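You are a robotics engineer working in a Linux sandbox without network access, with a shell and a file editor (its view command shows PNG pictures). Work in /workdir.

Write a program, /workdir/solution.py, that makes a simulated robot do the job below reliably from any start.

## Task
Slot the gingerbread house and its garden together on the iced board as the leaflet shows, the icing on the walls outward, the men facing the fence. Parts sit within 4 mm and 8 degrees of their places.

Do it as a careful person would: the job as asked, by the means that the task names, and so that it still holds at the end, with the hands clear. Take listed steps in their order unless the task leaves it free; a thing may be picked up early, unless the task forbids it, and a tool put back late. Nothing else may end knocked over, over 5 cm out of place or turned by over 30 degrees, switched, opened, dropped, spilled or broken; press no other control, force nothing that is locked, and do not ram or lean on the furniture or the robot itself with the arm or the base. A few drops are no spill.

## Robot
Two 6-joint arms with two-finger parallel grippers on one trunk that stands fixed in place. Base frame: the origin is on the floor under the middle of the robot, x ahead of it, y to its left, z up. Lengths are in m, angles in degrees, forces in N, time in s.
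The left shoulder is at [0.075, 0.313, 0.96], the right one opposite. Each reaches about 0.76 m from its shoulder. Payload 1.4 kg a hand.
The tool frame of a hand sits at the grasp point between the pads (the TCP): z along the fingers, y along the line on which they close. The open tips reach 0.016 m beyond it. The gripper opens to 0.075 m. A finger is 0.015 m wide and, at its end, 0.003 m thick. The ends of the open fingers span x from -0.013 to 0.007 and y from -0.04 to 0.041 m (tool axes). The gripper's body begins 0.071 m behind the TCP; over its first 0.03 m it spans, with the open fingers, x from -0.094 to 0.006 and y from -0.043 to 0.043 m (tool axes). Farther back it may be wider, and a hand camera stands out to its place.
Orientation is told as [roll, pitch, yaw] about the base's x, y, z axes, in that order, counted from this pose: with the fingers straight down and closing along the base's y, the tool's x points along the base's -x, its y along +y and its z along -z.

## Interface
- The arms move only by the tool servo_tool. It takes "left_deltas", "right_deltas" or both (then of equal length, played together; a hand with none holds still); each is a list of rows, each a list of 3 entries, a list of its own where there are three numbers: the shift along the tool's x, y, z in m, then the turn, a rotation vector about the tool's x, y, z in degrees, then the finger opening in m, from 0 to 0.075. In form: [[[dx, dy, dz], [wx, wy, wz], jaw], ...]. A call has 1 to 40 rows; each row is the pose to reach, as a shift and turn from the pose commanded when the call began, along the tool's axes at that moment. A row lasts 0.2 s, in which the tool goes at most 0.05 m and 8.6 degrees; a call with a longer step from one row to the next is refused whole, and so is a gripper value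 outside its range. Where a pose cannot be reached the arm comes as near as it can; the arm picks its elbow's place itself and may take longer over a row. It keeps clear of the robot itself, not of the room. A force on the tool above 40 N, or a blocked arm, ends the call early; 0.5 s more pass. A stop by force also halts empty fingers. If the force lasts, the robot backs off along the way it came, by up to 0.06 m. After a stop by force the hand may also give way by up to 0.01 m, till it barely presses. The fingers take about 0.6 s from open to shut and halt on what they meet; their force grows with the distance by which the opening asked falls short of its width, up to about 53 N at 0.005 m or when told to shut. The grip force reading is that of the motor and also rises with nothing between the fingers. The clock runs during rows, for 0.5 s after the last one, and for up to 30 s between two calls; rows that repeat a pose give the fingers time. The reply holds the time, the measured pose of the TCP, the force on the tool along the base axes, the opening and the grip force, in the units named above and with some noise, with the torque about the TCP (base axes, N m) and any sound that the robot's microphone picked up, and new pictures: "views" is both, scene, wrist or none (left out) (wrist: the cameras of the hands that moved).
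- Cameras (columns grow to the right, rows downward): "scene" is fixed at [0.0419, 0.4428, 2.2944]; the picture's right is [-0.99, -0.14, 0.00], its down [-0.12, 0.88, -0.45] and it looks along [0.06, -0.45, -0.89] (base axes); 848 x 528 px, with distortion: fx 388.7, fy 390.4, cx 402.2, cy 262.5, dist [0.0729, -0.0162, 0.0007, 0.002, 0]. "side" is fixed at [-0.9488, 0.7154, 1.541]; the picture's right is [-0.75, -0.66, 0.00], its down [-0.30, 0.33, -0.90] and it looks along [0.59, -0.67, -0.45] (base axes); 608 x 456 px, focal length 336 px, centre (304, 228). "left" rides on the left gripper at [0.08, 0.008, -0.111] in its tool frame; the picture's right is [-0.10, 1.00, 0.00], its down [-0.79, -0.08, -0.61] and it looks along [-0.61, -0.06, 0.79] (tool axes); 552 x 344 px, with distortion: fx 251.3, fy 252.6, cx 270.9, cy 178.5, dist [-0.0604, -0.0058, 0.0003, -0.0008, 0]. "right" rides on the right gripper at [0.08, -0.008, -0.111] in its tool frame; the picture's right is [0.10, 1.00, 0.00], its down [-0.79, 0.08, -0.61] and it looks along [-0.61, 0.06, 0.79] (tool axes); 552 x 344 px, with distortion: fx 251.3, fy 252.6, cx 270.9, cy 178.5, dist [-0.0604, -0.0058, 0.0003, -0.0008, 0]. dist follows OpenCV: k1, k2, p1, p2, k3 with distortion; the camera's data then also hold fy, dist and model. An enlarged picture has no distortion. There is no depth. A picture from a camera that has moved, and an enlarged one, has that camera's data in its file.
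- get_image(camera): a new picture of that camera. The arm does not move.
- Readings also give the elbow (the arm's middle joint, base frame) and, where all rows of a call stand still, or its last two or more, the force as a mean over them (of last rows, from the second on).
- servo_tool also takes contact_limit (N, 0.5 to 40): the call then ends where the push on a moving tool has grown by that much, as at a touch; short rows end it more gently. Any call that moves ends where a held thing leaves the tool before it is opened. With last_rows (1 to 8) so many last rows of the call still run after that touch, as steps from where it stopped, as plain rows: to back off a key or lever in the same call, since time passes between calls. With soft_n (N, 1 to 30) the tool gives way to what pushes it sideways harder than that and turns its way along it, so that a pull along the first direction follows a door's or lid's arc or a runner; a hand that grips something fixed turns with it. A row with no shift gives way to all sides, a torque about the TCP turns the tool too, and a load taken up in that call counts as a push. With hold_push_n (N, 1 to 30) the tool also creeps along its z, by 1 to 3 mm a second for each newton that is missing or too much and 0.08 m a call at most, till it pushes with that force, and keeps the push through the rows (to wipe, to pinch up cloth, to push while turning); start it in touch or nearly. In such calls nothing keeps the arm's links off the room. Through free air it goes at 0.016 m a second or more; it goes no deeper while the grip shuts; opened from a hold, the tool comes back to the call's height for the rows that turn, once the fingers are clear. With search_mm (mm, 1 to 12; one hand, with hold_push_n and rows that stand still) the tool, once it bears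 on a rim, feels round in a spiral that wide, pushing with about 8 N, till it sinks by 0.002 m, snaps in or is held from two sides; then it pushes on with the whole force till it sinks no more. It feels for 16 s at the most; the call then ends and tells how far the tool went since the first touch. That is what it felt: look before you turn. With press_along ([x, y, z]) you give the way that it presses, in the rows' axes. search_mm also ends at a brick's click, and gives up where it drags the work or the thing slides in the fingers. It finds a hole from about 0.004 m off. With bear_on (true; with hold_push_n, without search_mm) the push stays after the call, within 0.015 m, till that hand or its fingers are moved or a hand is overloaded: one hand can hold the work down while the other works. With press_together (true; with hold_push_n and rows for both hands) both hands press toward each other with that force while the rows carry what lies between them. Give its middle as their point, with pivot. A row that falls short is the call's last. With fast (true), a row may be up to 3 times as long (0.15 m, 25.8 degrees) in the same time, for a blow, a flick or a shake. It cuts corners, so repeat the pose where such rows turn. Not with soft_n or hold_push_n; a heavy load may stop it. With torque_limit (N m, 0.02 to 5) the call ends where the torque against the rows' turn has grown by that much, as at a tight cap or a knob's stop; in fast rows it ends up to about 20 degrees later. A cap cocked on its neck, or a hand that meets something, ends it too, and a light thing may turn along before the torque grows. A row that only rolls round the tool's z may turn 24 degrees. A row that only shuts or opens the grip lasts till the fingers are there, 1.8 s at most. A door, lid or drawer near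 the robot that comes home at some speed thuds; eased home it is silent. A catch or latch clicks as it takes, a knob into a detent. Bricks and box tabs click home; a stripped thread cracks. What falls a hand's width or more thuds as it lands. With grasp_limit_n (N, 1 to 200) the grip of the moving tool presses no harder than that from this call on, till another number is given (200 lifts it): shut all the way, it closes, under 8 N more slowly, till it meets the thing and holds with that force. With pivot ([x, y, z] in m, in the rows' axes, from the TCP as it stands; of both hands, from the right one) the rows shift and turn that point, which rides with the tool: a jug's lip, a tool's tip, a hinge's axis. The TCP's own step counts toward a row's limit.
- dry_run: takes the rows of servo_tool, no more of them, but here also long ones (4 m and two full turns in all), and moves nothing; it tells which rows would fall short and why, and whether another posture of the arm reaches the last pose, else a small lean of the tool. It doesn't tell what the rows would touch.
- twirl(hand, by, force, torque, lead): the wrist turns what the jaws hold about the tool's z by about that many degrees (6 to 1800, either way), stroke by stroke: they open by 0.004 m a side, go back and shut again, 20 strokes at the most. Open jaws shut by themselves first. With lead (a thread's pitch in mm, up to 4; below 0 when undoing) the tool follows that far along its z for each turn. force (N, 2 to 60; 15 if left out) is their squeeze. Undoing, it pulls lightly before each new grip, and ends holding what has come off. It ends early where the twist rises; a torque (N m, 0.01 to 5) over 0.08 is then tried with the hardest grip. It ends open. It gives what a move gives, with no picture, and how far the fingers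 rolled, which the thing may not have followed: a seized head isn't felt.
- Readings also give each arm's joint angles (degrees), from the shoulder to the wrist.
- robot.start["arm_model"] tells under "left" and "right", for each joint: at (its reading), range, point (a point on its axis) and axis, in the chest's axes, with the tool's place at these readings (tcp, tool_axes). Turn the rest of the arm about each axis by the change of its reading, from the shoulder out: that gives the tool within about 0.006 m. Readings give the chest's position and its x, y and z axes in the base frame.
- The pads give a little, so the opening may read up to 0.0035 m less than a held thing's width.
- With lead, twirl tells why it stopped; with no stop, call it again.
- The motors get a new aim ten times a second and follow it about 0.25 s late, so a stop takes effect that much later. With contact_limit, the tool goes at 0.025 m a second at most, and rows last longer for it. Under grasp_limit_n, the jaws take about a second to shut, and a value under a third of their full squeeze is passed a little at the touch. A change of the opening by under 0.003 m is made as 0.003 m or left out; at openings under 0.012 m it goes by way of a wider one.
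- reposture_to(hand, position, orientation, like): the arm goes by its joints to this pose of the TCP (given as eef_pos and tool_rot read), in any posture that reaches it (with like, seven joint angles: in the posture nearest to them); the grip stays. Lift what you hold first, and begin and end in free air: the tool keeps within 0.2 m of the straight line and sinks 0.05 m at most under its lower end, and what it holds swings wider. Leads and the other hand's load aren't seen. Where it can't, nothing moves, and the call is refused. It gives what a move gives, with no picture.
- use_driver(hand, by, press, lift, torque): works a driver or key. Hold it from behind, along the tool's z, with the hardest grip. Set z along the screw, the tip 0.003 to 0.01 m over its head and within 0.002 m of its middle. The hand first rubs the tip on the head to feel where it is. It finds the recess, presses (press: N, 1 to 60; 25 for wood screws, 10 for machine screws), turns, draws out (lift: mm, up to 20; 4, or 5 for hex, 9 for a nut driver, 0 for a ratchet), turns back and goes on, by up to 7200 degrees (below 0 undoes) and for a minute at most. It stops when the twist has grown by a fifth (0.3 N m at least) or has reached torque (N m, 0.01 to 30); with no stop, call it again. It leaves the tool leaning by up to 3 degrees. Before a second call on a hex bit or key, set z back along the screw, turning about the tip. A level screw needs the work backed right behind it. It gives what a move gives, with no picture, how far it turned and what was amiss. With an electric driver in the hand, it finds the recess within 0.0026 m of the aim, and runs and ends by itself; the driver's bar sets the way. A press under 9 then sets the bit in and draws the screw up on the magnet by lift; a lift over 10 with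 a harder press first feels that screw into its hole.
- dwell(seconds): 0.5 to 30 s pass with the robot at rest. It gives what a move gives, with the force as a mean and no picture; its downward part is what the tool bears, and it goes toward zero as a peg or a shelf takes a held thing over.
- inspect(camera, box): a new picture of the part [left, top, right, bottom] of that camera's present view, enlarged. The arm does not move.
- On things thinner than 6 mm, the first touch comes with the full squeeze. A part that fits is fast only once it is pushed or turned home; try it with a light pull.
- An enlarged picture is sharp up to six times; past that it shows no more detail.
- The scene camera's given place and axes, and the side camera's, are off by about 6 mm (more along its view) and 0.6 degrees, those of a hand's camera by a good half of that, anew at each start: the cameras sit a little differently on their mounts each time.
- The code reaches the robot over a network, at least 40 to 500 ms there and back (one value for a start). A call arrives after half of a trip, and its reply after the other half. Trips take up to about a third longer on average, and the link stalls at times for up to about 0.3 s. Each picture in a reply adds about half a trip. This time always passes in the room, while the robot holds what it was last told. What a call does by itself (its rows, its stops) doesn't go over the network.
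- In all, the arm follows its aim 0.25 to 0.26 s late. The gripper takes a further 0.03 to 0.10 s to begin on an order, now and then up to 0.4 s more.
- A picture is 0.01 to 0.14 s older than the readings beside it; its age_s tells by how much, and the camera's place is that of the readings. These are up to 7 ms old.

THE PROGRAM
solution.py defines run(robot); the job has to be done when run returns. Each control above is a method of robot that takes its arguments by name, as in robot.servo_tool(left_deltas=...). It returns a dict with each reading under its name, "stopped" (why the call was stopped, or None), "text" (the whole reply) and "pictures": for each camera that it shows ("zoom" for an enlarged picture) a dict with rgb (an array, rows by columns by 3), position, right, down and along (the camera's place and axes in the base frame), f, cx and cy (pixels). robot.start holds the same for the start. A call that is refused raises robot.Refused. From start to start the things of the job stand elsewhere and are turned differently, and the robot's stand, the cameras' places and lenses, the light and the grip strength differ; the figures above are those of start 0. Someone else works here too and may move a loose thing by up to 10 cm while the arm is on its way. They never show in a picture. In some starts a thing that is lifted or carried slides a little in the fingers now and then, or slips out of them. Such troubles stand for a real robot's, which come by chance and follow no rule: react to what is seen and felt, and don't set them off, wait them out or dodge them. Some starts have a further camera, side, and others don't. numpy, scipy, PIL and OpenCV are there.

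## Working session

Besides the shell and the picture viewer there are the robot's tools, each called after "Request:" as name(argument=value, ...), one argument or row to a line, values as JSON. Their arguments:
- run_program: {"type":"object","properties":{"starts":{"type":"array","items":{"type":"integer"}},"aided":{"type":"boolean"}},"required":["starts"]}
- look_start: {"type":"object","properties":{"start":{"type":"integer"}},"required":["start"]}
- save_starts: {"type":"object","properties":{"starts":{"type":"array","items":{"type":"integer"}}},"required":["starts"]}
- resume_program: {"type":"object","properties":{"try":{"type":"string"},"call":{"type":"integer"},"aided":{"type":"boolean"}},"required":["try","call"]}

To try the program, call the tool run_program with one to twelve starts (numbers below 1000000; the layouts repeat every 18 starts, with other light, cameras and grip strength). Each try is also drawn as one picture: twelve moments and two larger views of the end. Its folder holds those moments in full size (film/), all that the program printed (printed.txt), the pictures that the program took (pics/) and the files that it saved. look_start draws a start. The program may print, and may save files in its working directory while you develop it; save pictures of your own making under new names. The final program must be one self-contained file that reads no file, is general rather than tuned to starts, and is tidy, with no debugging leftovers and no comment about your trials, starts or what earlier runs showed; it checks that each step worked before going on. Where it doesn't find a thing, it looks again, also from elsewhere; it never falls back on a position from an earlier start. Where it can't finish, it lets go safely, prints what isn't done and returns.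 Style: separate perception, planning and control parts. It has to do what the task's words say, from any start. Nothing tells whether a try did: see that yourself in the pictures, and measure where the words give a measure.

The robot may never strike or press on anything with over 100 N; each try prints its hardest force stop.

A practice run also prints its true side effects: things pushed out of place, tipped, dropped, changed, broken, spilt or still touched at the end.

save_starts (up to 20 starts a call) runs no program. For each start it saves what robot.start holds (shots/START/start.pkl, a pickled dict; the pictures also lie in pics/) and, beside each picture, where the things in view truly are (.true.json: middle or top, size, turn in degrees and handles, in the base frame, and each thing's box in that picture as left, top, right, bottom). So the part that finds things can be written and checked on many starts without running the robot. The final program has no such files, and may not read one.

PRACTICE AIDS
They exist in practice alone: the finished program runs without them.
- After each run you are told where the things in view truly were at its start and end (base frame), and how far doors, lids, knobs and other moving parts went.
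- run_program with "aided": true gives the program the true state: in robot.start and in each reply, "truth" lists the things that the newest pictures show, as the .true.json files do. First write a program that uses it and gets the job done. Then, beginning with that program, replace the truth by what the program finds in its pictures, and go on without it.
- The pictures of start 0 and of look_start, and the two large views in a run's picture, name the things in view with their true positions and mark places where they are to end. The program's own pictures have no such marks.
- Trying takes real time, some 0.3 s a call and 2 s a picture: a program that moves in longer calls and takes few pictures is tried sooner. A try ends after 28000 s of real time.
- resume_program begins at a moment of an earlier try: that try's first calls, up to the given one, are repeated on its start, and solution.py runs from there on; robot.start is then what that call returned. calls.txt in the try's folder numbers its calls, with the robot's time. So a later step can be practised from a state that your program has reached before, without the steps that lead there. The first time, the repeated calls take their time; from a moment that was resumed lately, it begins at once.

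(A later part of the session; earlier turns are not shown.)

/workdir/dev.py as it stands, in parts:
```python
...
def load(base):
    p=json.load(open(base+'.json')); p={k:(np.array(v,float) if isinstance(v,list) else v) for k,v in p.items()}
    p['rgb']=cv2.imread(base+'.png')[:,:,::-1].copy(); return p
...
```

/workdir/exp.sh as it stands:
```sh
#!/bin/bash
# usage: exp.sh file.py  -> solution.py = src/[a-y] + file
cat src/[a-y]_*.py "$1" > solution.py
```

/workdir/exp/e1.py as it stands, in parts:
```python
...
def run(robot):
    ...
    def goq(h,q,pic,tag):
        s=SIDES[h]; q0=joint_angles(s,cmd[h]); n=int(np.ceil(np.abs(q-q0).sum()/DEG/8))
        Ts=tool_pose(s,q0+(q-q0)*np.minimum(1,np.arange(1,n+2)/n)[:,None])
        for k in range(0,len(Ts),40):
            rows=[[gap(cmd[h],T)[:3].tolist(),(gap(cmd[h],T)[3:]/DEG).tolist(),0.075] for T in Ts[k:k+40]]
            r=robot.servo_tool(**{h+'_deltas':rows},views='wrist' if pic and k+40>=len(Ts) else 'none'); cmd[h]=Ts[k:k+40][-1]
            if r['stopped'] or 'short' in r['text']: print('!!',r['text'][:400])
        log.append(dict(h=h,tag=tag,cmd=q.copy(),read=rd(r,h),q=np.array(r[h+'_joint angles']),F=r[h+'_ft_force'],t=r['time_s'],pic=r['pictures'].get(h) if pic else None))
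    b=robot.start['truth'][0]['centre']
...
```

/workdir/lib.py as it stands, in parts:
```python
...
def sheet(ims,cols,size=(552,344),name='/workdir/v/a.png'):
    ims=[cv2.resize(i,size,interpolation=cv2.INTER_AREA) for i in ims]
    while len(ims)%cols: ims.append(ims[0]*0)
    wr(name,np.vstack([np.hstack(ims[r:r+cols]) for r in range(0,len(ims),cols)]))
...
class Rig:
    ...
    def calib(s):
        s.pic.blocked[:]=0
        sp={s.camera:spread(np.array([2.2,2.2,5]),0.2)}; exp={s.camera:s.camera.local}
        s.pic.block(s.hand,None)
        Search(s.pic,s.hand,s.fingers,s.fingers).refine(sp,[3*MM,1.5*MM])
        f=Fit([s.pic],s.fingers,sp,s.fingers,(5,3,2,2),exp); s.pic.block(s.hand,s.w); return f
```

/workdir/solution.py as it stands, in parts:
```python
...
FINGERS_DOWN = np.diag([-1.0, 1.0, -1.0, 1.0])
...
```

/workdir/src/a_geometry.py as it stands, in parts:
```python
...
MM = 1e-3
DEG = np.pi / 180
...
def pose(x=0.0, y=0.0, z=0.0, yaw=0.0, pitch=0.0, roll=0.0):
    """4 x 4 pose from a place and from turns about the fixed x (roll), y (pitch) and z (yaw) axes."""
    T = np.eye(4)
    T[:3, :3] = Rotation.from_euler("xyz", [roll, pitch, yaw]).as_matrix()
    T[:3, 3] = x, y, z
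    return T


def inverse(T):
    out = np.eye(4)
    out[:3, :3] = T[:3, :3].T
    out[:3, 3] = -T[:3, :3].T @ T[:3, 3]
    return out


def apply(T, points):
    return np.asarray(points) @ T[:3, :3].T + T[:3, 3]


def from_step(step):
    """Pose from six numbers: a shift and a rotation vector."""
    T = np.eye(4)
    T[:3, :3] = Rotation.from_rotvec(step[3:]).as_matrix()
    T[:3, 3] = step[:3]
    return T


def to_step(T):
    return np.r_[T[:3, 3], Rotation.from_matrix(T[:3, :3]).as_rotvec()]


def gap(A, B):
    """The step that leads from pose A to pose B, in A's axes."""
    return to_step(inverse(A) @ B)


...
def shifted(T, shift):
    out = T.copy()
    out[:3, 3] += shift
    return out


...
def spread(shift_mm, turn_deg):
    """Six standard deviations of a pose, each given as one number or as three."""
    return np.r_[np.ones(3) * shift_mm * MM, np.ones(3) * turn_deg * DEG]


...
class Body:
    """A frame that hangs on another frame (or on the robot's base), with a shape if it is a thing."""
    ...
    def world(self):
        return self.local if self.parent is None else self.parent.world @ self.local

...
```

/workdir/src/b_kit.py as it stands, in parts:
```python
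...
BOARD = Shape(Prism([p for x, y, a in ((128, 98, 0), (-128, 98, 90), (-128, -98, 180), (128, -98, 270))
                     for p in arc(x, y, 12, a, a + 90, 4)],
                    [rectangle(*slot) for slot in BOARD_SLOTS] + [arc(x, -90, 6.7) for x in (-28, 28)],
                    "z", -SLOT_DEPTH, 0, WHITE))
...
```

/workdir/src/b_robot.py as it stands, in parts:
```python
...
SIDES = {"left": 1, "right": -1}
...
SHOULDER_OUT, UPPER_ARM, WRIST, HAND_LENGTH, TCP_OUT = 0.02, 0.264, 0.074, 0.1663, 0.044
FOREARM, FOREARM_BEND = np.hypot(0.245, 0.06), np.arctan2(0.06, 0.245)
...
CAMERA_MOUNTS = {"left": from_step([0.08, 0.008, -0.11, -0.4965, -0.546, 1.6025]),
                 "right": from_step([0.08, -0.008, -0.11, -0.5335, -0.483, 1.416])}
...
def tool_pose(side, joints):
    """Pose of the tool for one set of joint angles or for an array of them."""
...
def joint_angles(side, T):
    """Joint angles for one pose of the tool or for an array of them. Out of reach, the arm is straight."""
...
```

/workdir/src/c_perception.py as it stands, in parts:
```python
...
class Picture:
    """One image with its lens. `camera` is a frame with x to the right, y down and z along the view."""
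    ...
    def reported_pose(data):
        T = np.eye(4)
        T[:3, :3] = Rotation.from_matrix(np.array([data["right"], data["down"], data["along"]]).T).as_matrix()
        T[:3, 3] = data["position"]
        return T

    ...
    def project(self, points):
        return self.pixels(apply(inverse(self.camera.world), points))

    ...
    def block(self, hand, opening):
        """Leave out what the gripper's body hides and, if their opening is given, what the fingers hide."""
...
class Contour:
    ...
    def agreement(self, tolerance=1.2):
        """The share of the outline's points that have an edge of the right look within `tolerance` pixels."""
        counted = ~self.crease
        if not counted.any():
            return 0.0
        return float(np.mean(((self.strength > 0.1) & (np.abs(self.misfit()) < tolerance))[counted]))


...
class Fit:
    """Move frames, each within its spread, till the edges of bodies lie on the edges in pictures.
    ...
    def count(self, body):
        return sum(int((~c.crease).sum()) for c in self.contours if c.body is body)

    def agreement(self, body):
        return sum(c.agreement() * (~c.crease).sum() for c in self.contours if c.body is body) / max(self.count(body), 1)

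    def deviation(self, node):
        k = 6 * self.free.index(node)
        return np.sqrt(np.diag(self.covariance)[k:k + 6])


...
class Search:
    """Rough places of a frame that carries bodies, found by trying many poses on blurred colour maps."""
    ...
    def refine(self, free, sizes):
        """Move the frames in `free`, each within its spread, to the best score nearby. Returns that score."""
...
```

```bash
cd /workdir && cat > /tmp/a1.py <<'E'
import sys; sys.path.insert(0,'/workdir')
from lib import *
np.set_printoptions(precision=2)
for n in(14,15,10):
    log=pickle.load(open(f'runs/011_start{n}/log.pkl','rb'))
    for h,s in SIDES.items():
        L=[l for l in log if l['h']==h]
        Q=np.array([joint_angles(s,l['read']) for l in L])/DEG; C=np.array([l['cmd'] for l in L])/DEG; Qr=np.array([l['q'][[0,1,3,4,5,6]] for l in L])
        e=(Qr-C)[1:]; d=np.diff(Qr,axis=0); near=np.array([l['tag']=='near' for l in L])[1:]
        up=(d>0.3)&near[:,None]; dn=(d<-0.3)&near[:,None]
        f=lambda m,g:np.array([g(e[m[:,j],j]) for j in range(6)])
        print(n,h[0],'half',(f(dn,np.mean)-f(up,np.mean))/2,'mid',(f(dn,np.mean)+f(up,np.mean))/2,'sd',(f(up,np.std)+f(dn,np.std))/2)
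        if n==14: print('   ik-read',(Q-Qr).mean(0),(Q-Qr).std(0))
log=pickle.load(open(f'runs/011_start14/log.pkl','rb')); L=[l for l in log if l['h']=='left'][:22]
for a,b in zip(L,L[1:]): print(b['tag'],np.round(b['q'][[0,1,3,4,5,6]]-a['q'][[0,1,3,4,5,6]]).astype(int),np.round(b['q'][[0,1,3,4,5,6]]-b['cmd']/DEG,1))
E
python3 /tmp/a1.py
```

```text
14 l half [0.39 1.07 0.9  0.7  0.63 0.75] mid [-0.02  0.09  0.2   0.01  0.03 -0.05] sd [0.07 0.2  0.21 0.18 0.14 0.11]
   ik-read [ 0.    0.   -0.01  0.01  0.   -0.  ] [0.04 0.05 0.07 0.06 0.05 0.04]
14 r half [0.43 1.   0.94 0.8  0.83 0.66] mid [0.04 0.11 0.11 0.04 0.02 0.  ] sd [0.09 0.19 0.19 0.27 0.17 0.13]
   ik-read [-0.    0.01 -0.01  0.   -0.   -0.  ] [0.04 0.05 0.06 0.06 0.04 0.05]
15 l half [0.35 0.91 0.89 0.77 0.77 0.64] mid [-0.02  0.07  0.12  0.13 -0.   -0.03] sd [0.17 0.23 0.3  0.28 0.15 0.23]
15 r half [0.26 1.04 0.75 0.74 0.92 0.6 ] mid [-0.03  0.18  0.09  0.02  0.01 -0.  ] sd [0.13 0.23 0.32 0.21 0.16 0.18]
10 l half [0.29 0.92 0.9  0.83 0.61 0.65] mid [-0.    0.11  0.12  0.06 -0.   -0.02] sd [0.11 0.21 0.23 0.18 0.14 0.17]
10 r half [0.39 1.16 0.83 0.63 0.74 0.77] mid [-0.01  0.12  0.07  0.08 -0.02 -0.04] sd [0.11 0.25 0.35 0.2  0.16 0.18]
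near [ 1 -2  2 -2 -1  0] [-0.3  1.  -1.   1.   0.6 -0.7]
near [-2  2 -1  2  3 -3] [ 0.5 -0.9  1.3 -0.8 -0.7  0.6]
near [ 0 -2  0 -2 -3  3] [ 0.3  0.8  1.   1.   0.3 -0.8]
near [ 2  2  2  2  3 -2] [-0.4 -0.6 -0.8 -0.7 -0.9  0.8]
far [-10  23 -34  11 -22 -65] [ 0.3 -0.9  1.1 -0.7  0.6  0.8]
near [-1  2 -2 -1 -2  0] [ 0.4 -1.1  1.1  0.6  0.7 -0.8]
near [ 2 -1  2  3  3 -2] [-0.4  1.3 -0.9 -0.7 -0.5  0.8]
near [-2  1 -2  0  0  2] [ 0.3 -1.   1.1 -0.4 -0.4 -1. ]
near [ 2 -1  2 -3 -3 -2] [-0.5  1.4 -0.9  0.9  0.6  0.8]
far [ 2  1 -5 22 12 30] [-0.4 -0.9  0.8 -0.5 -0.5 -0.9]
near [ 0  0 -2 -1 -1  0] [0.4 0.8 1.  0.6 0.8 0.6]
near [2 2 2 3 3 3] [-0.3 -1.  -0.7 -0.7 -0.6 -0.7]
near [-2 -1  0 -2  0  0] [ 0.3  1.4 -0.6  0.8 -0.2 -0.5]
near [ 2  1 -2  2 -3 -3] [-0.4 -1.   1.1 -0.8  0.7  0.7]
far [  8   0   3 -10   6  -9] [-0.4  1.6 -1.2  1.1 -0.6  0.9]
near [ 1 -2  0  0  2  0] [-0.5  1.2  0.6 -0.7 -0.7 -0.9]
near [-2  1  2 -3 -3 -2] [ 0.3 -1.1 -0.5  0.4  0.7  0.7]
near [ 2 -2  0  3  3  0] [-0.4  0.9 -0.5 -0.9 -0.6  0.5]
near [-2  2 -2 -3 -3  3] [ 0.3 -1.2  1.3  0.5  0.7 -0.9]
far [ 18  -2   7   2  15 119] [-0.5  1.3 -0.7 -0.4 -0.8 -1.3]
near [ 1 -2  2 -1  2  2] [-0.5  1.4 -1.   0.8 -0.7 -0.9]
```

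```bash
cd /workdir && cat > /tmp/a2.py <<'E'
import sys; sys.path.insert(0,'/workdir')
from lib import *
out={}
for n in(14,15,10):
    log=pickle.load(open(f'runs/011_start{n}/log.pkl','rb')); b=json.load(open(f'shots/{n}/pics/000_scene.true.json'))['things'][0]
    st=pickle.load(open(f'shots/{n}/start.pkl','rb'))
    for h,s in SIDES.items():
        L=[l for l in log if l['h']==h and l['pic'] is not None]
        ms=[]
        for l in L[:8]:
            r=Rig(h,l['pic']); r.calib(); ms.append(gap(CAMERA_MOUNTS[h],r.camera.local))
        ms=np.array(ms); print(n,h,'mount',np.median(ms,0)/spread(1,1),ms.std(0)/spread(1,1)); M=CAMERA_MOUNTS[h]@from_step(np.median(ms,0))
        rows=[]
        for l in L:
            r=Rig(h,l['pic'],mount=M); r.pic.block(r.hand,0.075)
            board=Body('b',BOARD,pose(*b['centre'][:2],0.764,b['yaw']*DEG)); S=Search(r.pic,board,[board],[board])
            S.refine({r.hand:spread(5,3.5)},[12*MM,6*MM,3*MM]); F=Fit([r.pic],[board],{r.hand:spread(20,10)},[board])
            if F.agreement(board)>0.85 and F.count(board)>80: rows.append((joint_angles(s,r.reading.world),r.hand.local,l['tag'],F.deviation(r.hand),l['cmd'],to_step(inverse(l['read'])@r.reading.world)))
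            else: print('bad',F.agreement(board),F.count(board))
        out[n,h]=rows
pickle.dump(out,open('/tmp/err.pkl','wb'))
np.set_printoptions(precision=1)
for k in((14,'left'),):
    for q,E,tag,dv,c,x in out[k]: print(tag,np.round(q/DEG).astype(int),to_step(E)/spread(1,1),np.sign(c-q).astype(int))
    print(dv/spread(1,1)*10)
E
python3 /tmp/a2.py
```

```text
14 left mount [-0.1359 -1.3238  5.6578 -0.0113 -0.0374 -0.0479] [0.0206 0.0303 0.0522 0.0073 0.012  0.0117]
14 right mount [-3.0737  1.2234 -1.9756 -0.048   0.0125  0.165 ] [0.0154 0.0313 0.0641 0.0087 0.0064 0.0263]
15 left mount [-0.14    3.6811 -7.4747  0.0109 -0.0434 -0.0354] [0.0394 0.0369 0.0782 0.0174 0.014  0.009 ]
15 right mount [ 2.8992  2.127  -9.0503 -0.03    0.0183 -0.1116] [0.0659 0.0314 0.0383 0.013  0.0197 0.0125]
10 left mount [ 1.4026  0.1834 -0.7206 -0.1165 -0.0286 -0.1157] [0.0259 0.0542 0.0703 0.0162 0.013  0.0254]
10 right mount [ 1.1101  0.6073 -2.1219  0.0815 -0.0045 -0.1179] [0.0364 0.044  0.1055 0.0148 0.0121 0.0169]
far [ 36   0 120  36  96  19] [ 9.7  9.4  4.3  0.3  4.7 -6.4] [ 1 -1  1 -1  1 -1]
far [ 27  23  88  47  76 -49] [13.8 -7.   2.6  4.1  1.3 -7.6] [-1  1 -1  1 -1 -1]
far [ 29  25  83  69  86 -20] [11.2  2.1  1.3  3.2  2.9 -7.1] [ 1  1 -1  1  1  1]
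near [ 28  24  82  68  86 -21] [12.  -0.9  2.2  3.1  3.2 -7. ] [-1 -1 -1 -1 -1 -1]
near [ 30  26  84  71  88 -18] [10.5  3.   1.5  3.   2.8 -7.1] [1 1 1 1 1 1]
far [ 37  26  85  60  92 -30] [16.1 -1.3  5.1  4.   2.7 -6.9] [ 1 -1  1 -1  1 -1]
far [ 55  24  93  60 106  89] [-9.6 12.5 10.8 -4.4  1.9 -5.6] [ 1 -1  1  1  1  1]
far [ 33   3 123  24  80  -6] [14.3  3.2  1.2  2.1  4.  -7.4] [-1 -1  1 -1 -1 -1]
near [ 32   1 123  22  78  -8] [15.1  1.7  1.2  2.3  3.9 -7.5] [-1 -1 -1 -1 -1 -1]
near [ 34   2 125  24  80  -6] [13.8  5.8  0.4  1.9  3.7 -7.4] [1 1 1 1 1 1]
far [43 22 88 65 94 41] [ 1.9 11.8  3.6 -1.4  4.2 -6.5] [ 1  1 -1  1  1  1]
far [ 46  13  99  54  85 -35] [19.7 -4.   3.2  3.8  2.5 -7.4] [ 1 -1  1 -1 -1 -1]
far [51 38 65 76 91 58] [-3.6 13.4  5.2 -2.7  3.5 -6.8] [ 1  1 -1  1  1  1]
near [52 38 63 78 93 58] [-2.2 13.6  6.5 -2.7  3.6 -6.8] [ 1 -1 -1  1  1 -1]
near [51 40 65 75 90 61] [-2.7 13.2  4.6 -3.1  3.3 -6.5] [-1  1  1 -1 -1  1]
far [ 43  15 103  56  90  86] [-8.8  9.   4.7 -4.3  1.9 -6.5] [-1 -1  1 -1 -1  1]
far [48 23 89 72 98 96] [-11.9   6.5   7.   -4.2   1.4  -6.4] [ 1  1 -1  1  1  1]
far [46 24 93 60 84 66] [-4.7 11.6  2.2 -3.4  3.  -7.2] [-1 -1  1 -1 -1 -1]
near [44 25 93 61 84 64] [-4.  10.   1.9 -2.8  3.1 -7.1] [-1  1 -1  1  1 -1]
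near [46 23 94 58 82 67] [-6.9 12.6  1.6 -3.3  3.  -7.5] [ 1 -1  1 -1 -1  1]
far [24 23 95 63 74 63] [-5.5  2.9 -2.2 -2.4  2.9 -7.7] [-1  1 -1  1 -1 -1]
far [43 30 79 77 92 24] [ 4.7  9.6  2.1  0.   4.3 -7.1] [ 1  1 -1  1  1 -1]
[ 6.8  8.1 12.5  2.2  3.4  1.2]
```

```bash
cd /workdir && cat > /tmp/a3.py <<'E'
import sys; sys.path.insert(0,'/workdir')
from lib import *
from scipy.optimize import least_squares
np.set_printoptions(precision=2)
out=pickle.load(open('/tmp/err.pkl','rb'))
def grav(s,q):
    # rough potential energy gradient
    def U(q):
        T=tool_pose(s,q); fore=q[1]+q[2]-FOREARM_BEND; ze=UPPER_ARM*np.cos(q[1]); zw=ze+FOREARM*np.cos(fore)
        return 9.81*(1.5*ze/2+1.0*(ze+zw)/2+0.4*zw+0.4*(apply(T,[-.044,0,-.166])[2]-.96)+0.8*(apply(T,[-.04,0,-.11])[2]-.96))
    return np.array([-(U(q+d)-U(q-d))/2e-4 for d in np.eye(6)*1e-4])
for (n,h),rows in out.items():
    s=SIDES[h]; G=np.array([grav(s,r[0]) for r in rows]); SG=np.array([np.sign(r[4]-r[0]) for r in rows])
    def res(x,use):
        r=[]
        for (q,E,tag,dv,c,_),g,sg in zip(rows,G,SG):
            dq=x[:6]*DEG+use[0]*x[6:12]*sg*DEG+use[1]*x[12:18]*g*DEG
            T=pose(x[18]*MM,x[19]*MM,x[20]*MM)@tool_pose(s,q+dq)@from_step(x[21:27]*spread(1,1))
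            e=gap(tool_pose(s,q)@E@CAMERA_MOUNTS[h],T@CAMERA_MOUNTS[h]); r.append(e/spread(1,0.25))
        return np.r_[np.concatenate(r),x[:6]/5,x[6:18]/1,x[18:21]/0.7,x[21:24]/0.7,x[24:27]/0.25]
    for use in((0,0),(1,0),(1,1)):
        x=least_squares(res,np.zeros(27),args=(use,)).x; e=res(x,use)[:-27].reshape(-1,6)*[1,1,1,.25,.25,.25]
        print(n,h[0],use,'rms',np.sqrt((e**2).mean(0)),*(('\n    off',x[:6],'bl',x[6:12],'flex',x[12:18],x[18:27]) if use==(1,1) else ()))
print(G.mean(0),G.std(0))
E
python3 /tmp/a3.py
```

```text
14 l (0, 0) rms [1.37 1.3  0.96 0.23 0.24 0.26]
14 l (1, 0) rms [1.07 1.17 0.65 0.18 0.23 0.19]
14 l (1, 1) rms [1.05 1.15 0.7  0.15 0.23 0.18] 
    off [-1.76  1.53 -2.3   3.73 -2.03  4.86] bl [-0.2  -0.05  0.05 -0.09  0.   -0.13] flex [ 0.    0.01  0.26  0.15  0.1  -0.  ] [ 2.4   2.65 -0.33 -1.05  0.73  0.48  0.21 -0.29 -0.08]
14 r (0, 0) rms [0.82 1.89 1.47 0.17 0.29 0.24]
14 r (1, 0) rms [0.71 1.64 1.29 0.18 0.26 0.17]
14 r (1, 1) rms [0.83 1.56 1.26 0.15 0.21 0.17] 
    off [ 1.16 -1.54 -0.65 -3.37  2.26  2.29] bl [-0.13 -0.13  0.06 -0.08 -0.03 -0.11] flex [ 0.    0.07  0.5   0.6  -0.8   0.  ] [-3.86  0.44  0.06 -0.26 -0.55 -1.6  -0.16 -0.27  0.06]
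15 l (0, 0) rms [1.35 1.61 1.45 0.25 0.17 0.21]
15 l (1, 0) rms [1.26 1.41 1.3  0.18 0.13 0.15]
15 l (1, 1) rms [1.37 1.02 1.08 0.15 0.14 0.16] 
    off [-0.22 -2.27  6.9  -3.3  -2.53  2.26] bl [-0.16 -0.08 -0.11 -0.11 -0.19 -0.11] flex [-0.    0.12 -0.97  1.61  1.39  0.02] [-3.03  0.92  0.18  1.85  0.78 -0.39 -0.25  0.06 -0.08]
15 r (0, 0) rms [1.59 1.41 1.09 0.32 0.23 0.26]
15 r (1, 0) rms [1.44 1.3  1.09 0.28 0.21 0.17]
15 r (1, 1) rms [1.44 1.15 0.83 0.23 0.2  0.15] 
    off [-1.04  2.66 -4.76  3.59  1.72 -0.01] bl [-0.17 -0.04 -0.01 -0.02 -0.16 -0.06] flex [-0.   -0.13  0.61  0.45 -1.41  0.01] [ 3.22 -2.21  0.09  0.94  0.56  0.64  0.51 -0.35 -0.05]
10 l (0, 0) rms [0.48 0.86 0.6  0.16 0.16 0.18]
10 l (1, 0) rms [0.32 0.65 0.41 0.07 0.1  0.09]
10 l (1, 1) rms [0.31 0.63 0.41 0.07 0.1  0.09] 
    off [-0.7   0.6  -0.99  1.23  0.28  1.44] bl [-0.17 -0.07 -0.01 -0.09 -0.11 -0.07] flex [ 0.    0.    0.17 -0.13 -0.24  0.03] [ 1.09  0.09 -0.14 -0.3   0.31  0.46 -0.05 -0.46 -0.03]
10 r (0, 0) rms [0.97 1.   1.07 0.17 0.18 0.22]
10 r (1, 0) rms [0.68 0.75 1.01 0.15 0.11 0.13]
10 r (1, 1) rms [0.74 0.68 0.88 0.13 0.08 0.12] 
    off [-0.08 -0.03  0.89  0.25  1.01  1.2 ] bl [-0.16 -0.03 -0.06 -0.06 -0.05 -0.1 ] flex [ 0.    0.07 -0.15  0.84  0.05  0.  ] [ 0.63 -1.11 -0.21  0.48  0.29  0.77 -0.1   0.05 -0.03]
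[ 0.    8.41  5.14  0.07 -0.04  0.  ] [0.   1.48 0.18 0.12 0.12 0.  ]
```

```bash
cd /workdir
cat > exp/e2.py <<'E'

import pickle
D=np.array([.36,1.0,.87,.75,.75,.68])*DEG; MID=np.array([0,.11,.12,.05,0,0])*DEG
def run(robot):
    rng=np.random.default_rng(1); out=open('log.txt','w'); np.set_printoptions(precision=2,suppress=True,linewidth=170); log=[]
    h='left'; s=1
    p=np.round(robot.start[h+'_eef_pos'],3); robot.reposture_to(hand=h,position=p.tolist(),orientation=[0,0,0]); S=dict(cmd=pose(*p)@FINGERS_DOWN)
    def play(qs):
        Ts=tool_pose(s,np.array(qs))
        rows=[[gap(S['cmd'],T)[:3].tolist(),(gap(S['cmd'],T)[3:]/DEG).tolist(),0.075] for T in Ts]
        r=robot.servo_tool(left_deltas=rows,views='none'); S['cmd']=Ts[-1]; S['c']=qs[-1]
        a=np.array(r[h+'_tool_rot'])*DEG; S['T']=pose(*r[h+'_eef_pos'],a[2],a[1],a[0])@FINGERS_DOWN; S['q']=joint_angles(s,S['T'])
    def goq(q):
        q0=joint_angles(s,S['cmd']); n=int(np.ceil(np.abs(q-q0).sum()/DEG/8)); play(q0+(q-q0)*np.minimum(1,np.arange(1,n+2)/n)[:,None])
    # 1: ramps of single small steps, all joints together
    for T in(pose(.40,.05,.90,-80*DEG)@pose(pitch=-20*DEG)@FINGERS_DOWN,pose(.33,.1,.90,0)@FINGERS_DOWN):
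      q=joint_angles(s,T)
      for step,n in((0.05,16),(0.2,8)):
        for sg in(1,-1):
            goq(q-sg*4*DEG); goq(q)
            for k in range(n):
                a=S['q']; play([S['c']+sg*step*DEG]); print(step,sg,(S['q']-a)/DEG,(S['q']-S['c'])/DEG,file=out)
      goq(q+3*DEG); goq(q)
      for k in range(3): a=S['q']; play([S['c']]*10); print('wait',(S['q']-a)/DEG,file=out)
E
./exp.sh exp/e2.py
```

```text
(no output)
```

Request:
run_program(
  starts=[14],
)

```text
start 14: the program ran to its end; ended at 128 s after 123 calls; force stops 0; side effects: none; picture: runs/012_start14/film.png
truly, at the start (base frame, m): iced cake board middle [0.376, -0.021, 0.752], turned -82.0 degrees; door gable middle [0.464, 0.325, 0.807], turned -90.0 degrees; window gable middle [0.464, -0.365, 0.807], turned -90.0 degrees; gingerbread wall middle [0.404, 0.325, 0.781], turned -90.0 degrees; gingerbread wall middle [0.404, -0.365, 0.781], turned -90.0 degrees; gingerbread door middle [0.349, 0.255, 0.774], turned -90.0 degrees; short tree biscuit middle [0.464, 0.21, 0.779], turned -90.0 degrees; tall tree biscuit middle [0.464, -0.25, 0.788], turned -90.0 degrees; gingerbread man middle [0.404, 0.21, 0.784], turned -90.0 degrees; gingerbread man middle [0.404, -0.25, 0.784], turned -90.0 degrees; gingerbread fence middle [0.349, 0.34, 0.768], turned -90.0 degrees; gingerbread fence middle [0.349, -0.38, 0.768], turned -90.0 degrees; short peppermint stick middle [0.349, 0.19, 0.775], turned -90.0 degrees; short peppermint stick middle [0.349, -0.23, 0.775], turned -90.0 degrees; gingerbread roof middle [0.274, 0.325, 0.769], turned -90.0 degrees; gingerbread roof middle [0.245, -0.411, 0.769], turned 136.0 degrees
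truly, at the end (base frame, m): iced cake board middle [0.376, -0.021, 0.752], turned -82.0 degrees; door gable middle [0.464, 0.325, 0.807], turned -90.0 degrees; window gable middle [0.464, -0.365, 0.807], turned -90.0 degrees; gingerbread wall middle [0.404, 0.325, 0.781], turned -90.0 degrees; gingerbread wall middle [0.404, -0.365, 0.781], turned -90.0 degrees; gingerbread door middle [0.349, 0.255, 0.774], turned -90.0 degrees; short tree biscuit middle [0.464, 0.21, 0.779], turned -90.0 degrees; tall tree biscuit middle [0.464, -0.25, 0.788], turned -90.0 degrees; gingerbread man middle [0.404, 0.21, 0.784], turned -90.0 degrees; gingerbread man middle [0.404, -0.25, 0.784], turned -90.0 degrees; gingerbread fence middle [0.349, 0.34, 0.768], turned -90.0 degrees; gingerbread fence middle [0.349, -0.38, 0.768], turned -90.0 degrees; short peppermint stick middle [0.349, 0.19, 0.775], turned -90.0 degrees; short peppermint stick middle [0.349, -0.23, 0.775], turned -90.0 degrees; gingerbread roof middle [0.274, 0.325, 0.769], turned -90.0 degrees; gingerbread roof middle [0.245, -0.411, 0.769], turned 136.0 degrees
```

```bash
cd /workdir && f=runs/012_start14/log.txt; sed -n '1,16p;33,40p;49,51p' $f
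```

```text
0.05 1 [-0.03 -0.01  0.06  0.19  0.04  0.09] [-0.42 -1.03 -0.75 -0.54 -0.62 -0.67]
0.05 1 [ 0.    0.07  0.34  0.15  0.02 -0.06] [-0.47 -1.01 -0.46 -0.45 -0.65 -0.78]
0.05 1 [0.04 0.08 0.03 0.2  0.27 0.14] [-0.48 -0.98 -0.48 -0.3  -0.43 -0.69]
0.05 1 [ 0.08 -0.02  0.07 -0.02  0.12  0.16] [-0.44 -1.06 -0.46 -0.37 -0.36 -0.57]
0.05 1 [ 0.11 -0.01  0.07 -0.08  0.03  0.11] [-0.38 -1.12 -0.44 -0.5  -0.38 -0.52]
0.05 1 [ 0.03  0.01  0.21  0.07  0.   -0.05] [-0.4  -1.17 -0.28 -0.48 -0.43 -0.61]
0.05 1 [ 0.03  0.05  0.31  0.1  -0.02  0.1 ] [-0.42 -1.17 -0.02 -0.43 -0.5  -0.56]
0.05 1 [0.09 0.18 0.08 0.04 0.13 0.2 ] [-0.39 -1.04  0.01 -0.44 -0.41 -0.41]
0.05 1 [ 0.04  0.09 -0.02  0.15  0.07 -0.02] [-0.4  -1.   -0.06 -0.35 -0.39 -0.48]
0.05 1 [ 0.01 -0.01  0.04 -0.03  0.    0.01] [-0.44 -1.06 -0.07 -0.43 -0.44 -0.52]
0.05 1 [ 0.21  0.1  -0.19  0.3   0.07 -0.05] [-0.29 -1.01 -0.3  -0.18 -0.42 -0.62]
0.05 1 [ 0.02 -0.03  0.07 -0.04  0.    0.02] [-0.32 -1.09 -0.28 -0.27 -0.47 -0.66]
0.05 1 [ 0.03 -0.02  0.05 -0.04  0.01  0.03] [-0.34 -1.16 -0.28 -0.36 -0.51 -0.68]
0.05 1 [ 0.06  0.08 -0.12  0.12  0.2   0.22] [-0.33 -1.13 -0.44 -0.29 -0.36 -0.5 ]
0.05 1 [ 0.09 -0.03  0.26 -0.11  0.02  0.06] [-0.29 -1.21 -0.23 -0.45 -0.39 -0.5 ]
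0.05 1 [ 0.01 -0.07  0.42 -0.01 -0.06  0.02] [-0.34 -1.33  0.14 -0.51 -0.5  -0.53]
0.2 1 [ 0.15  0.15 -0.06  0.51  0.42  0.34] [-0.39 -1.08 -0.72 -0.41 -0.46 -0.63]
0.2 1 [ 0.1   0.15  0.22 -0.04  0.1   0.29] [-0.49 -1.12 -0.69 -0.65 -0.56 -0.54]
0.2 1 [ 0.08  0.    0.35  0.11 -0.04  0.05] [-0.61 -1.32 -0.54 -0.74 -0.8  -0.69]
0.2 1 [0.47 0.27 0.06 0.2  0.48 0.4 ] [-0.33 -1.25 -0.68 -0.74 -0.51 -0.48]
0.2 1 [0.09 0.35 0.13 0.37 0.13 0.16] [-0.45 -1.1  -0.75 -0.57 -0.58 -0.52]
0.2 1 [0.18 0.26 0.55 0.32 0.28 0.2 ] [-0.47 -1.04 -0.4  -0.45 -0.51 -0.52]
0.2 1 [ 0.26  0.02  0.02  0.05  0.2  -0.06] [-0.41 -1.21 -0.58 -0.6  -0.51 -0.78]
0.2 1 [0.06 0.17 0.17 0.01 0.06 0.27] [-0.55 -1.24 -0.6  -0.8  -0.65 -0.71]
wait [ 0.02 -0.24  0.16 -0.27 -0.07 -0.01]
wait [-0.01  0.05 -0.16  0.12 -0.   -0.01]
wait [-0.02 -0.06  0.03 -0.11  0.    0.01]
```

```bash
cd /workdir && python3 - <<'E'
s=open('exp/e2.py').read().split('    # 1: ramps')[0]
s=s.replace("S['q']=joint_angles(s,S['T'])","S['q']=joint_angles(s,S['T']); S['j']=np.array(r[h+'_joint angles'])[[0,1,3,4,5,6]]*DEG; log.append((S['tag'],S['c'],S['q'],S['j'],S['T'],S.get('goal'),r['time_s']))").replace("S=dict(","S=dict(tag='',")
s+='''    for T in(pose(.40,.05,.90,-80*DEG)@pose(pitch=-20*DEG)@FINGERS_DOWN,pose(.33,.1,.90,0)@FINGERS_DOWN):
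        q=joint_angles(s,T); S['tag']='go'; goq(q+3*DEG); goq(q); S['tag']='wait'
        for k in range(8): play([S['c']]*(1 if k<5 else 10))
        for trial in range(9):
            mode=trial%3
            G=shifted(T,rng.normal(0,0.003,3)); g=joint_angles(s,G); S['goal']=G; S['tag']='go'; goq(joint_angles(s,shifted(T,[0,0,0.02])))
            for k in range(4):
                e=g-S['q']; S['tag']='m%d_%d'%(mode,k)
                if mode==0: c=g-MID+D*np.clip(e/(0.15*DEG),-1,1); play([c,c])
                elif mode==1: c=g-MID+D*np.clip(e/(0.15*DEG),-1,1); play([c,c,c,g-MID])
                else:
                    if k==0: c0=g-MID
                    else: c0=c0+e*0.8
                    play([c0+D*a*(-1)**i for i,a in enumerate((1.8,1.6,1.4,1.2,1.0,0.8)) for _ in range(2)]+[c0])
            S['tag']='m%d_w'%mode; play([S['c']]*10)
    pickle.dump(log,open('log.pkl','wb'))
'''
open('exp/e2.py','w').write(s)
E
./exp.sh exp/e2.py
```

```text
(no output)
```

Request:
run_program(
  starts=[14],
)

```text
start 14: the program crashed; ended at 37 s after 25 calls; force stops 0; side effects: none; picture: runs/013_start14/film.png
truly, at the start (base frame, m): iced cake board middle [0.376, -0.021, 0.752], turned -82.0 degrees; door gable middle [0.464, 0.325, 0.807], turned -90.0 degrees; window gable middle [0.464, -0.365, 0.807], turned -90.0 degrees; gingerbread wall middle [0.404, 0.325, 0.781], turned -90.0 degrees; gingerbread wall middle [0.404, -0.365, 0.781], turned -90.0 degrees; gingerbread door middle [0.349, 0.255, 0.774], turned -90.0 degrees; short tree biscuit middle [0.464, 0.21, 0.779], turned -90.0 degrees; tall tree biscuit middle [0.464, -0.25, 0.788], turned -90.0 degrees; gingerbread man middle [0.404, 0.21, 0.784], turned -90.0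 degrees; gingerbread man middle [0.404, -0.25, 0.784], turned -90.0 degrees; gingerbread fence middle [0.349, 0.34, 0.768], turned -90.0 degrees; gingerbread fence middle [0.349, -0.38, 0.768], turned -90.0 degrees; short peppermint stick middle [0.349, 0.19, 0.775], turned -90.0 degrees; short peppermint stick middle [0.349, -0.23, 0.775], turned -90.0 degrees; gingerbread roof middle [0.274, 0.325, 0.769], turned -90.0 degrees; gingerbread roof middle [0.245, -0.411, 0.769], turned 136.0 degrees
truly, at the end (base frame, m): iced cake board middle [0.376, -0.021, 0.752], turned -82.0 degrees; door gable middle [0.464, 0.325, 0.807], turned -90.0 degrees; window gable middle [0.464, -0.365, 0.807], turned -90.0 degrees; gingerbread wall middle [0.404, 0.325, 0.781], turned -90.0 degrees; gingerbread wall middle [0.404, -0.365, 0.781], turned -90.0 degrees; gingerbread door middle [0.349, 0.255, 0.774], turned -90.0 degrees; short tree biscuit middle [0.464, 0.21, 0.779], turned -90.0 degrees; tall tree biscuit middle [0.464, -0.25, 0.788], turned -90.0 degrees; gingerbread man middle [0.404, 0.21, 0.784], turned -90.0 degrees; gingerbread man middle [0.404, -0.25, 0.784], turned -90.0 degrees; gingerbread fence middle [0.349, 0.34, 0.768], turned -90.0 degrees; gingerbread fence middle [0.349, -0.38, 0.768], turned -90.0 degrees; short peppermint stick middle [0.349, 0.19, 0.775], turned -90.0 degrees; short peppermint stick middle [0.349, -0.23, 0.775], turned -90.0 degrees; gingerbread roof middle [0.274, 0.325, 0.769], turned -90.0 degrees; gingerbread roof middle [0.245, -0.411, 0.769], turned 136.0 degrees
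Traceback (most recent call last):
  File "solution.py", line 739, in run
    play([c0+D*a*(-1)**i for i,a in enumerate((1.8,1.6,1.4,1.2,1.0,0.8)) for _ in range(2)]+[c0])
    ~~~~^^^^^^^^^^^^^^^^^^^^^^^^^^^^^^^^^^^^^^^^^^^^^^^^^^^^^^^^^^^^^^^^^^^^^^^^^^^^^^^^^^^^^^^^^
  File "solution.py", line 722, in play
    r=robot.servo_tool(left_deltas=rows,views='none'); S['cmd']=Ts[-1]; S['c']=qs[-1]
Refused: row 3 steps farther than a row can; nothing moved
```

```bash
cd /workdir && python3 - <<'E'
from lib import *
np.set_printoptions(precision=2)
log=pickle.load(open('runs/013_start14/log.pkl','rb'))
W=[l for l in log if l[0]=='wait']
for l in W[:8]: print(l[6],(l[4][:3,3]-tool_pose(1,l[1])[:3,3])*1e3,(l[2]-l[1])/DEG,(l[3]-l[1])/DEG)
for m in range(3):
    for k in '0123w':
        L=[l for l in log if l[0]=='m%d_%s'%(m,k)]
        e=np.array([(l[4][:3,3]-l[5][:3,3])*1e3 for l in L]); r=np.array([gap(l[5],l[4])[3:]/DEG for l in L])
        print(m,k,'rms mm',np.sqrt((e**2).mean(0)),'deg',np.sqrt((r**2).mean(0)))
E
```

```text
Traceback (most recent call last):
  File "<stdin>", line 3, in <module>
FileNotFoundError: [Errno 2] No such file or directory: 'runs/013_start14/log.pkl'
```

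```bash
cd /workdir && sed -i 's/play(\[c0+D\*a\*(-1)\*\*i for i,a in enumerate((1.8,1.6,1.4,1.2,1.0,0.8)) for _ in range(2)\]+\[c0\])/play([c0+D*a*np.array([1,1,-1,1,1,1])*(-1)**i for i,a in enumerate((1.6,1.45,1.3,1.15,1.0,0.8)) for _ in range(2)]+[c0])/' exp/e2.py && ./exp.sh exp/e2.py
```

```text
(no output)
```

Request:
run_program(
  starts=[14],
)

```text
start 14: the program ran to its end; ended at 238 s after 129 calls; force stops 0; side effects: none; picture: runs/014_start14/film.png
truly, at the start (base frame, m): iced cake board middle [0.376, -0.021, 0.752], turned -82.0 degrees; door gable middle [0.464, 0.325, 0.807], turned -90.0 degrees; window gable middle [0.464, -0.365, 0.807], turned -90.0 degrees; gingerbread wall middle [0.404, 0.325, 0.781], turned -90.0 degrees; gingerbread wall middle [0.404, -0.365, 0.781], turned -90.0 degrees; gingerbread door middle [0.349, 0.255, 0.774], turned -90.0 degrees; short tree biscuit middle [0.464, 0.21, 0.779], turned -90.0 degrees; tall tree biscuit middle [0.464, -0.25, 0.788], turned -90.0 degrees; gingerbread man middle [0.404, 0.21, 0.784], turned -90.0 degrees; gingerbread man middle [0.404, -0.25, 0.784], turned -90.0 degrees; gingerbread fence middle [0.349, 0.34, 0.768], turned -90.0 degrees; gingerbread fence middle [0.349, -0.38, 0.768], turned -90.0 degrees; short peppermint stick middle [0.349, 0.19, 0.775], turned -90.0 degrees; short peppermint stick middle [0.349, -0.23, 0.775], turned -90.0 degrees; gingerbread roof middle [0.274, 0.325, 0.769], turned -90.0 degrees; gingerbread roof middle [0.245, -0.411, 0.769], turned 136.0 degrees
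truly, at the end (base frame, m): iced cake board middle [0.376, -0.021, 0.752], turned -82.0 degrees; door gable middle [0.464, 0.325, 0.807], turned -90.0 degrees; window gable middle [0.464, -0.365, 0.807], turned -90.0 degrees; gingerbread wall middle [0.404, 0.325, 0.781], turned -90.0 degrees; gingerbread wall middle [0.404, -0.365, 0.781], turned -90.0 degrees; gingerbread door middle [0.349, 0.255, 0.774], turned -90.0 degrees; short tree biscuit middle [0.464, 0.21, 0.779], turned -90.0 degrees; tall tree biscuit middle [0.464, -0.25, 0.788], turned -90.0 degrees; gingerbread man middle [0.404, 0.21, 0.784], turned -90.0 degrees; gingerbread man middle [0.404, -0.25, 0.784], turned -90.0 degrees; gingerbread fence middle [0.349, 0.34, 0.768], turned -90.0 degrees; gingerbread fence middle [0.349, -0.38, 0.768], turned -90.0 degrees; short peppermint stick middle [0.349, 0.19, 0.775], turned -90.0 degrees; short peppermint stick middle [0.349, -0.23, 0.775], turned -90.0 degrees; gingerbread roof middle [0.274, 0.325, 0.769], turned -90.0 degrees; gingerbread roof middle [0.245, -0.411, 0.769], turned 136.0 degrees
```

```bash
cd /workdir && python3 - <<'E'
from lib import *
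np.set_printoptions(precision=2)
log=pickle.load(open('runs/014_start14/log.pkl','rb'))
W=[l for l in log if l[0]=='wait']
for l in W[:8]: print(l[6],(l[4][:3,3]-tool_pose(1,l[1])[:3,3])*1e3,(l[2]-l[1])/DEG,(l[3]-l[1])/DEG)
for m in range(3):
    for k in '0123w':
        L=[l for l in log if l[0]=='m%d_%s'%(m,k)]
        e=np.array([(l[4][:3,3]-l[5][:3,3])*1e3 for l in L]); r=np.array([gap(l[5],l[4])[3:]/DEG for l in L])
        print(m,k,'rms mm',np.sqrt((e**2).mean(0)),'deg',np.sqrt((r**2).mean(0)))
E
```

```text
7.2 [ -8.6   5.4 -14.9] [0.36 1.42 0.99 0.68 0.85 0.7 ] [0.37 1.49 0.94 0.76 0.84 0.69]
8.0 [ -8.4   5.3 -14.7] [0.36 1.46 0.88 0.75 0.85 0.7 ] [0.37 1.39 0.94 0.76 0.84 0.69]
8.8 [ -8.3   5.3 -14.6] [0.38 1.41 0.94 0.67 0.92 0.73] [0.37 1.39 0.84 0.76 0.84 0.69]
9.6 [ -7.8   5.5 -14.4] [0.31 1.47 0.81 0.76 0.91 0.67] [0.37 1.39 0.84 0.76 0.84 0.69]
10.4 [ -7.7   5.4 -14.3] [0.29 1.43 0.85 0.69 0.84 0.66] [0.27 1.39 0.84 0.76 0.84 0.69]
13.0 [ -7.5   5.2 -13.8] [0.32 1.4  0.78 0.71 0.92 0.71] [0.27 1.39 0.84 0.76 0.84 0.69]
15.6 [ -7.3   4.5 -13.3] [0.24 1.43 0.64 0.75 0.55 0.64] [0.27 1.39 0.74 0.66 0.64 0.59]
18.2 [ -6.9   4.4 -12.9] [0.22 1.37 0.64 0.69 0.53 0.55] [0.27 1.29 0.74 0.66 0.54 0.59]
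0 0 rms mm [0.64 0.57 1.19] deg [0.17 0.22 0.08]
0 1 rms mm [0.75 0.57 1.3 ] deg [0.19 0.13 0.16]
0 2 rms mm [0.66 1.05 1.04] deg [0.15 0.22 0.08]
0 3 rms mm [0.31 0.7  1.05] deg [0.1  0.11 0.14]
0 w rms mm [0.51 0.69 0.9 ] deg [0.17 0.06 0.13]
1 0 rms mm [0.58 0.92 1.7 ] deg [0.16 0.22 0.16]
1 1 rms mm [0.45 0.69 1.74] deg [0.13 0.16 0.15]
1 2 rms mm [0.68 0.42 1.58] deg [0.2  0.18 0.12]
1 3 rms mm [0.56 0.31 1.42] deg [0.13 0.16 0.11]
1 w rms mm [0.56 0.32 1.41] deg [0.14 0.16 0.11]
2 0 rms mm [0.47 0.84 1.77] deg [0.13 0.29 0.07]
2 1 rms mm [0.68 0.55 0.96] deg [0.12 0.22 0.06]
2 2 rms mm [0.45 0.39 0.62] deg [0.07 0.11 0.09]
2 3 rms mm [0.59 0.34 0.64] deg [0.12 0.12 0.07]
2 w rms mm [0.59 0.34 0.66] deg [0.11 0.12 0.09]
```

```bash
cd /workdir
python3 - <<'E'
from lib import *
ims=[]
# wrist pictures of run 011 whose camera sits beyond the racks' front rows
for n in(14,15,10):
    th=json.load(open(f'shots/{n}/pics/000_scene.true.json'))['things']
    for l in pickle.load(open(f'runs/011_start{n}/log.pkl','rb')):
        if l['pic'] is None or l['tag']!='far': continue
        p=Picture(l['pic'],Body('c',None,Picture.reported_pose(l['pic'])))
        for t in th:
            if any(k in t['name'] for k in('tree','bread door','fence')):
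                u=p.project(np.array(t['centre'])); d=p.camera.world[0,3]-t['centre'][0]
                if d>0.04 and 45<u[0]<505 and 10<u[1]<200: ims.append((d,t['name'],cv2.getRectSubPix(l['pic']['rgb'],(110,110),tuple(u))))
ims.sort(key=lambda a:-a[0]); print([(round(a,2),b) for a,b,c in ims[:8]])
for n in(1,4,9,14):
    th=json.load(open(f'shots/{n}/pics/000_scene.true.json'))['things']; d=pickle.load(open(f'shots/{n}/start.pkl','rb'))['pictures']['scene']; print(d['position'])
    t=[t for t in th if 'bread man' in t['name']][0]; b=t['box']
    ims.insert(0,(0,0,cv2.getRectSubPix(d['rgb'],(110,110),((b[0]+b[2])/2,(b[1]+b[3])/2))))
sheet([cv2.resize(c,(330,330),interpolation=cv2.INTER_CUBIC) for a,b,c in ims[:8]],4,(330,330))
E
```

```text
[(np.float64(0.13), 'gingerbread door')]
[0.8852 0.3843 1.8808]
[0.97   0.4373 1.7828]
[0.7231 0.3677 1.9411]
[0.7771 0.4382 1.7582]
```

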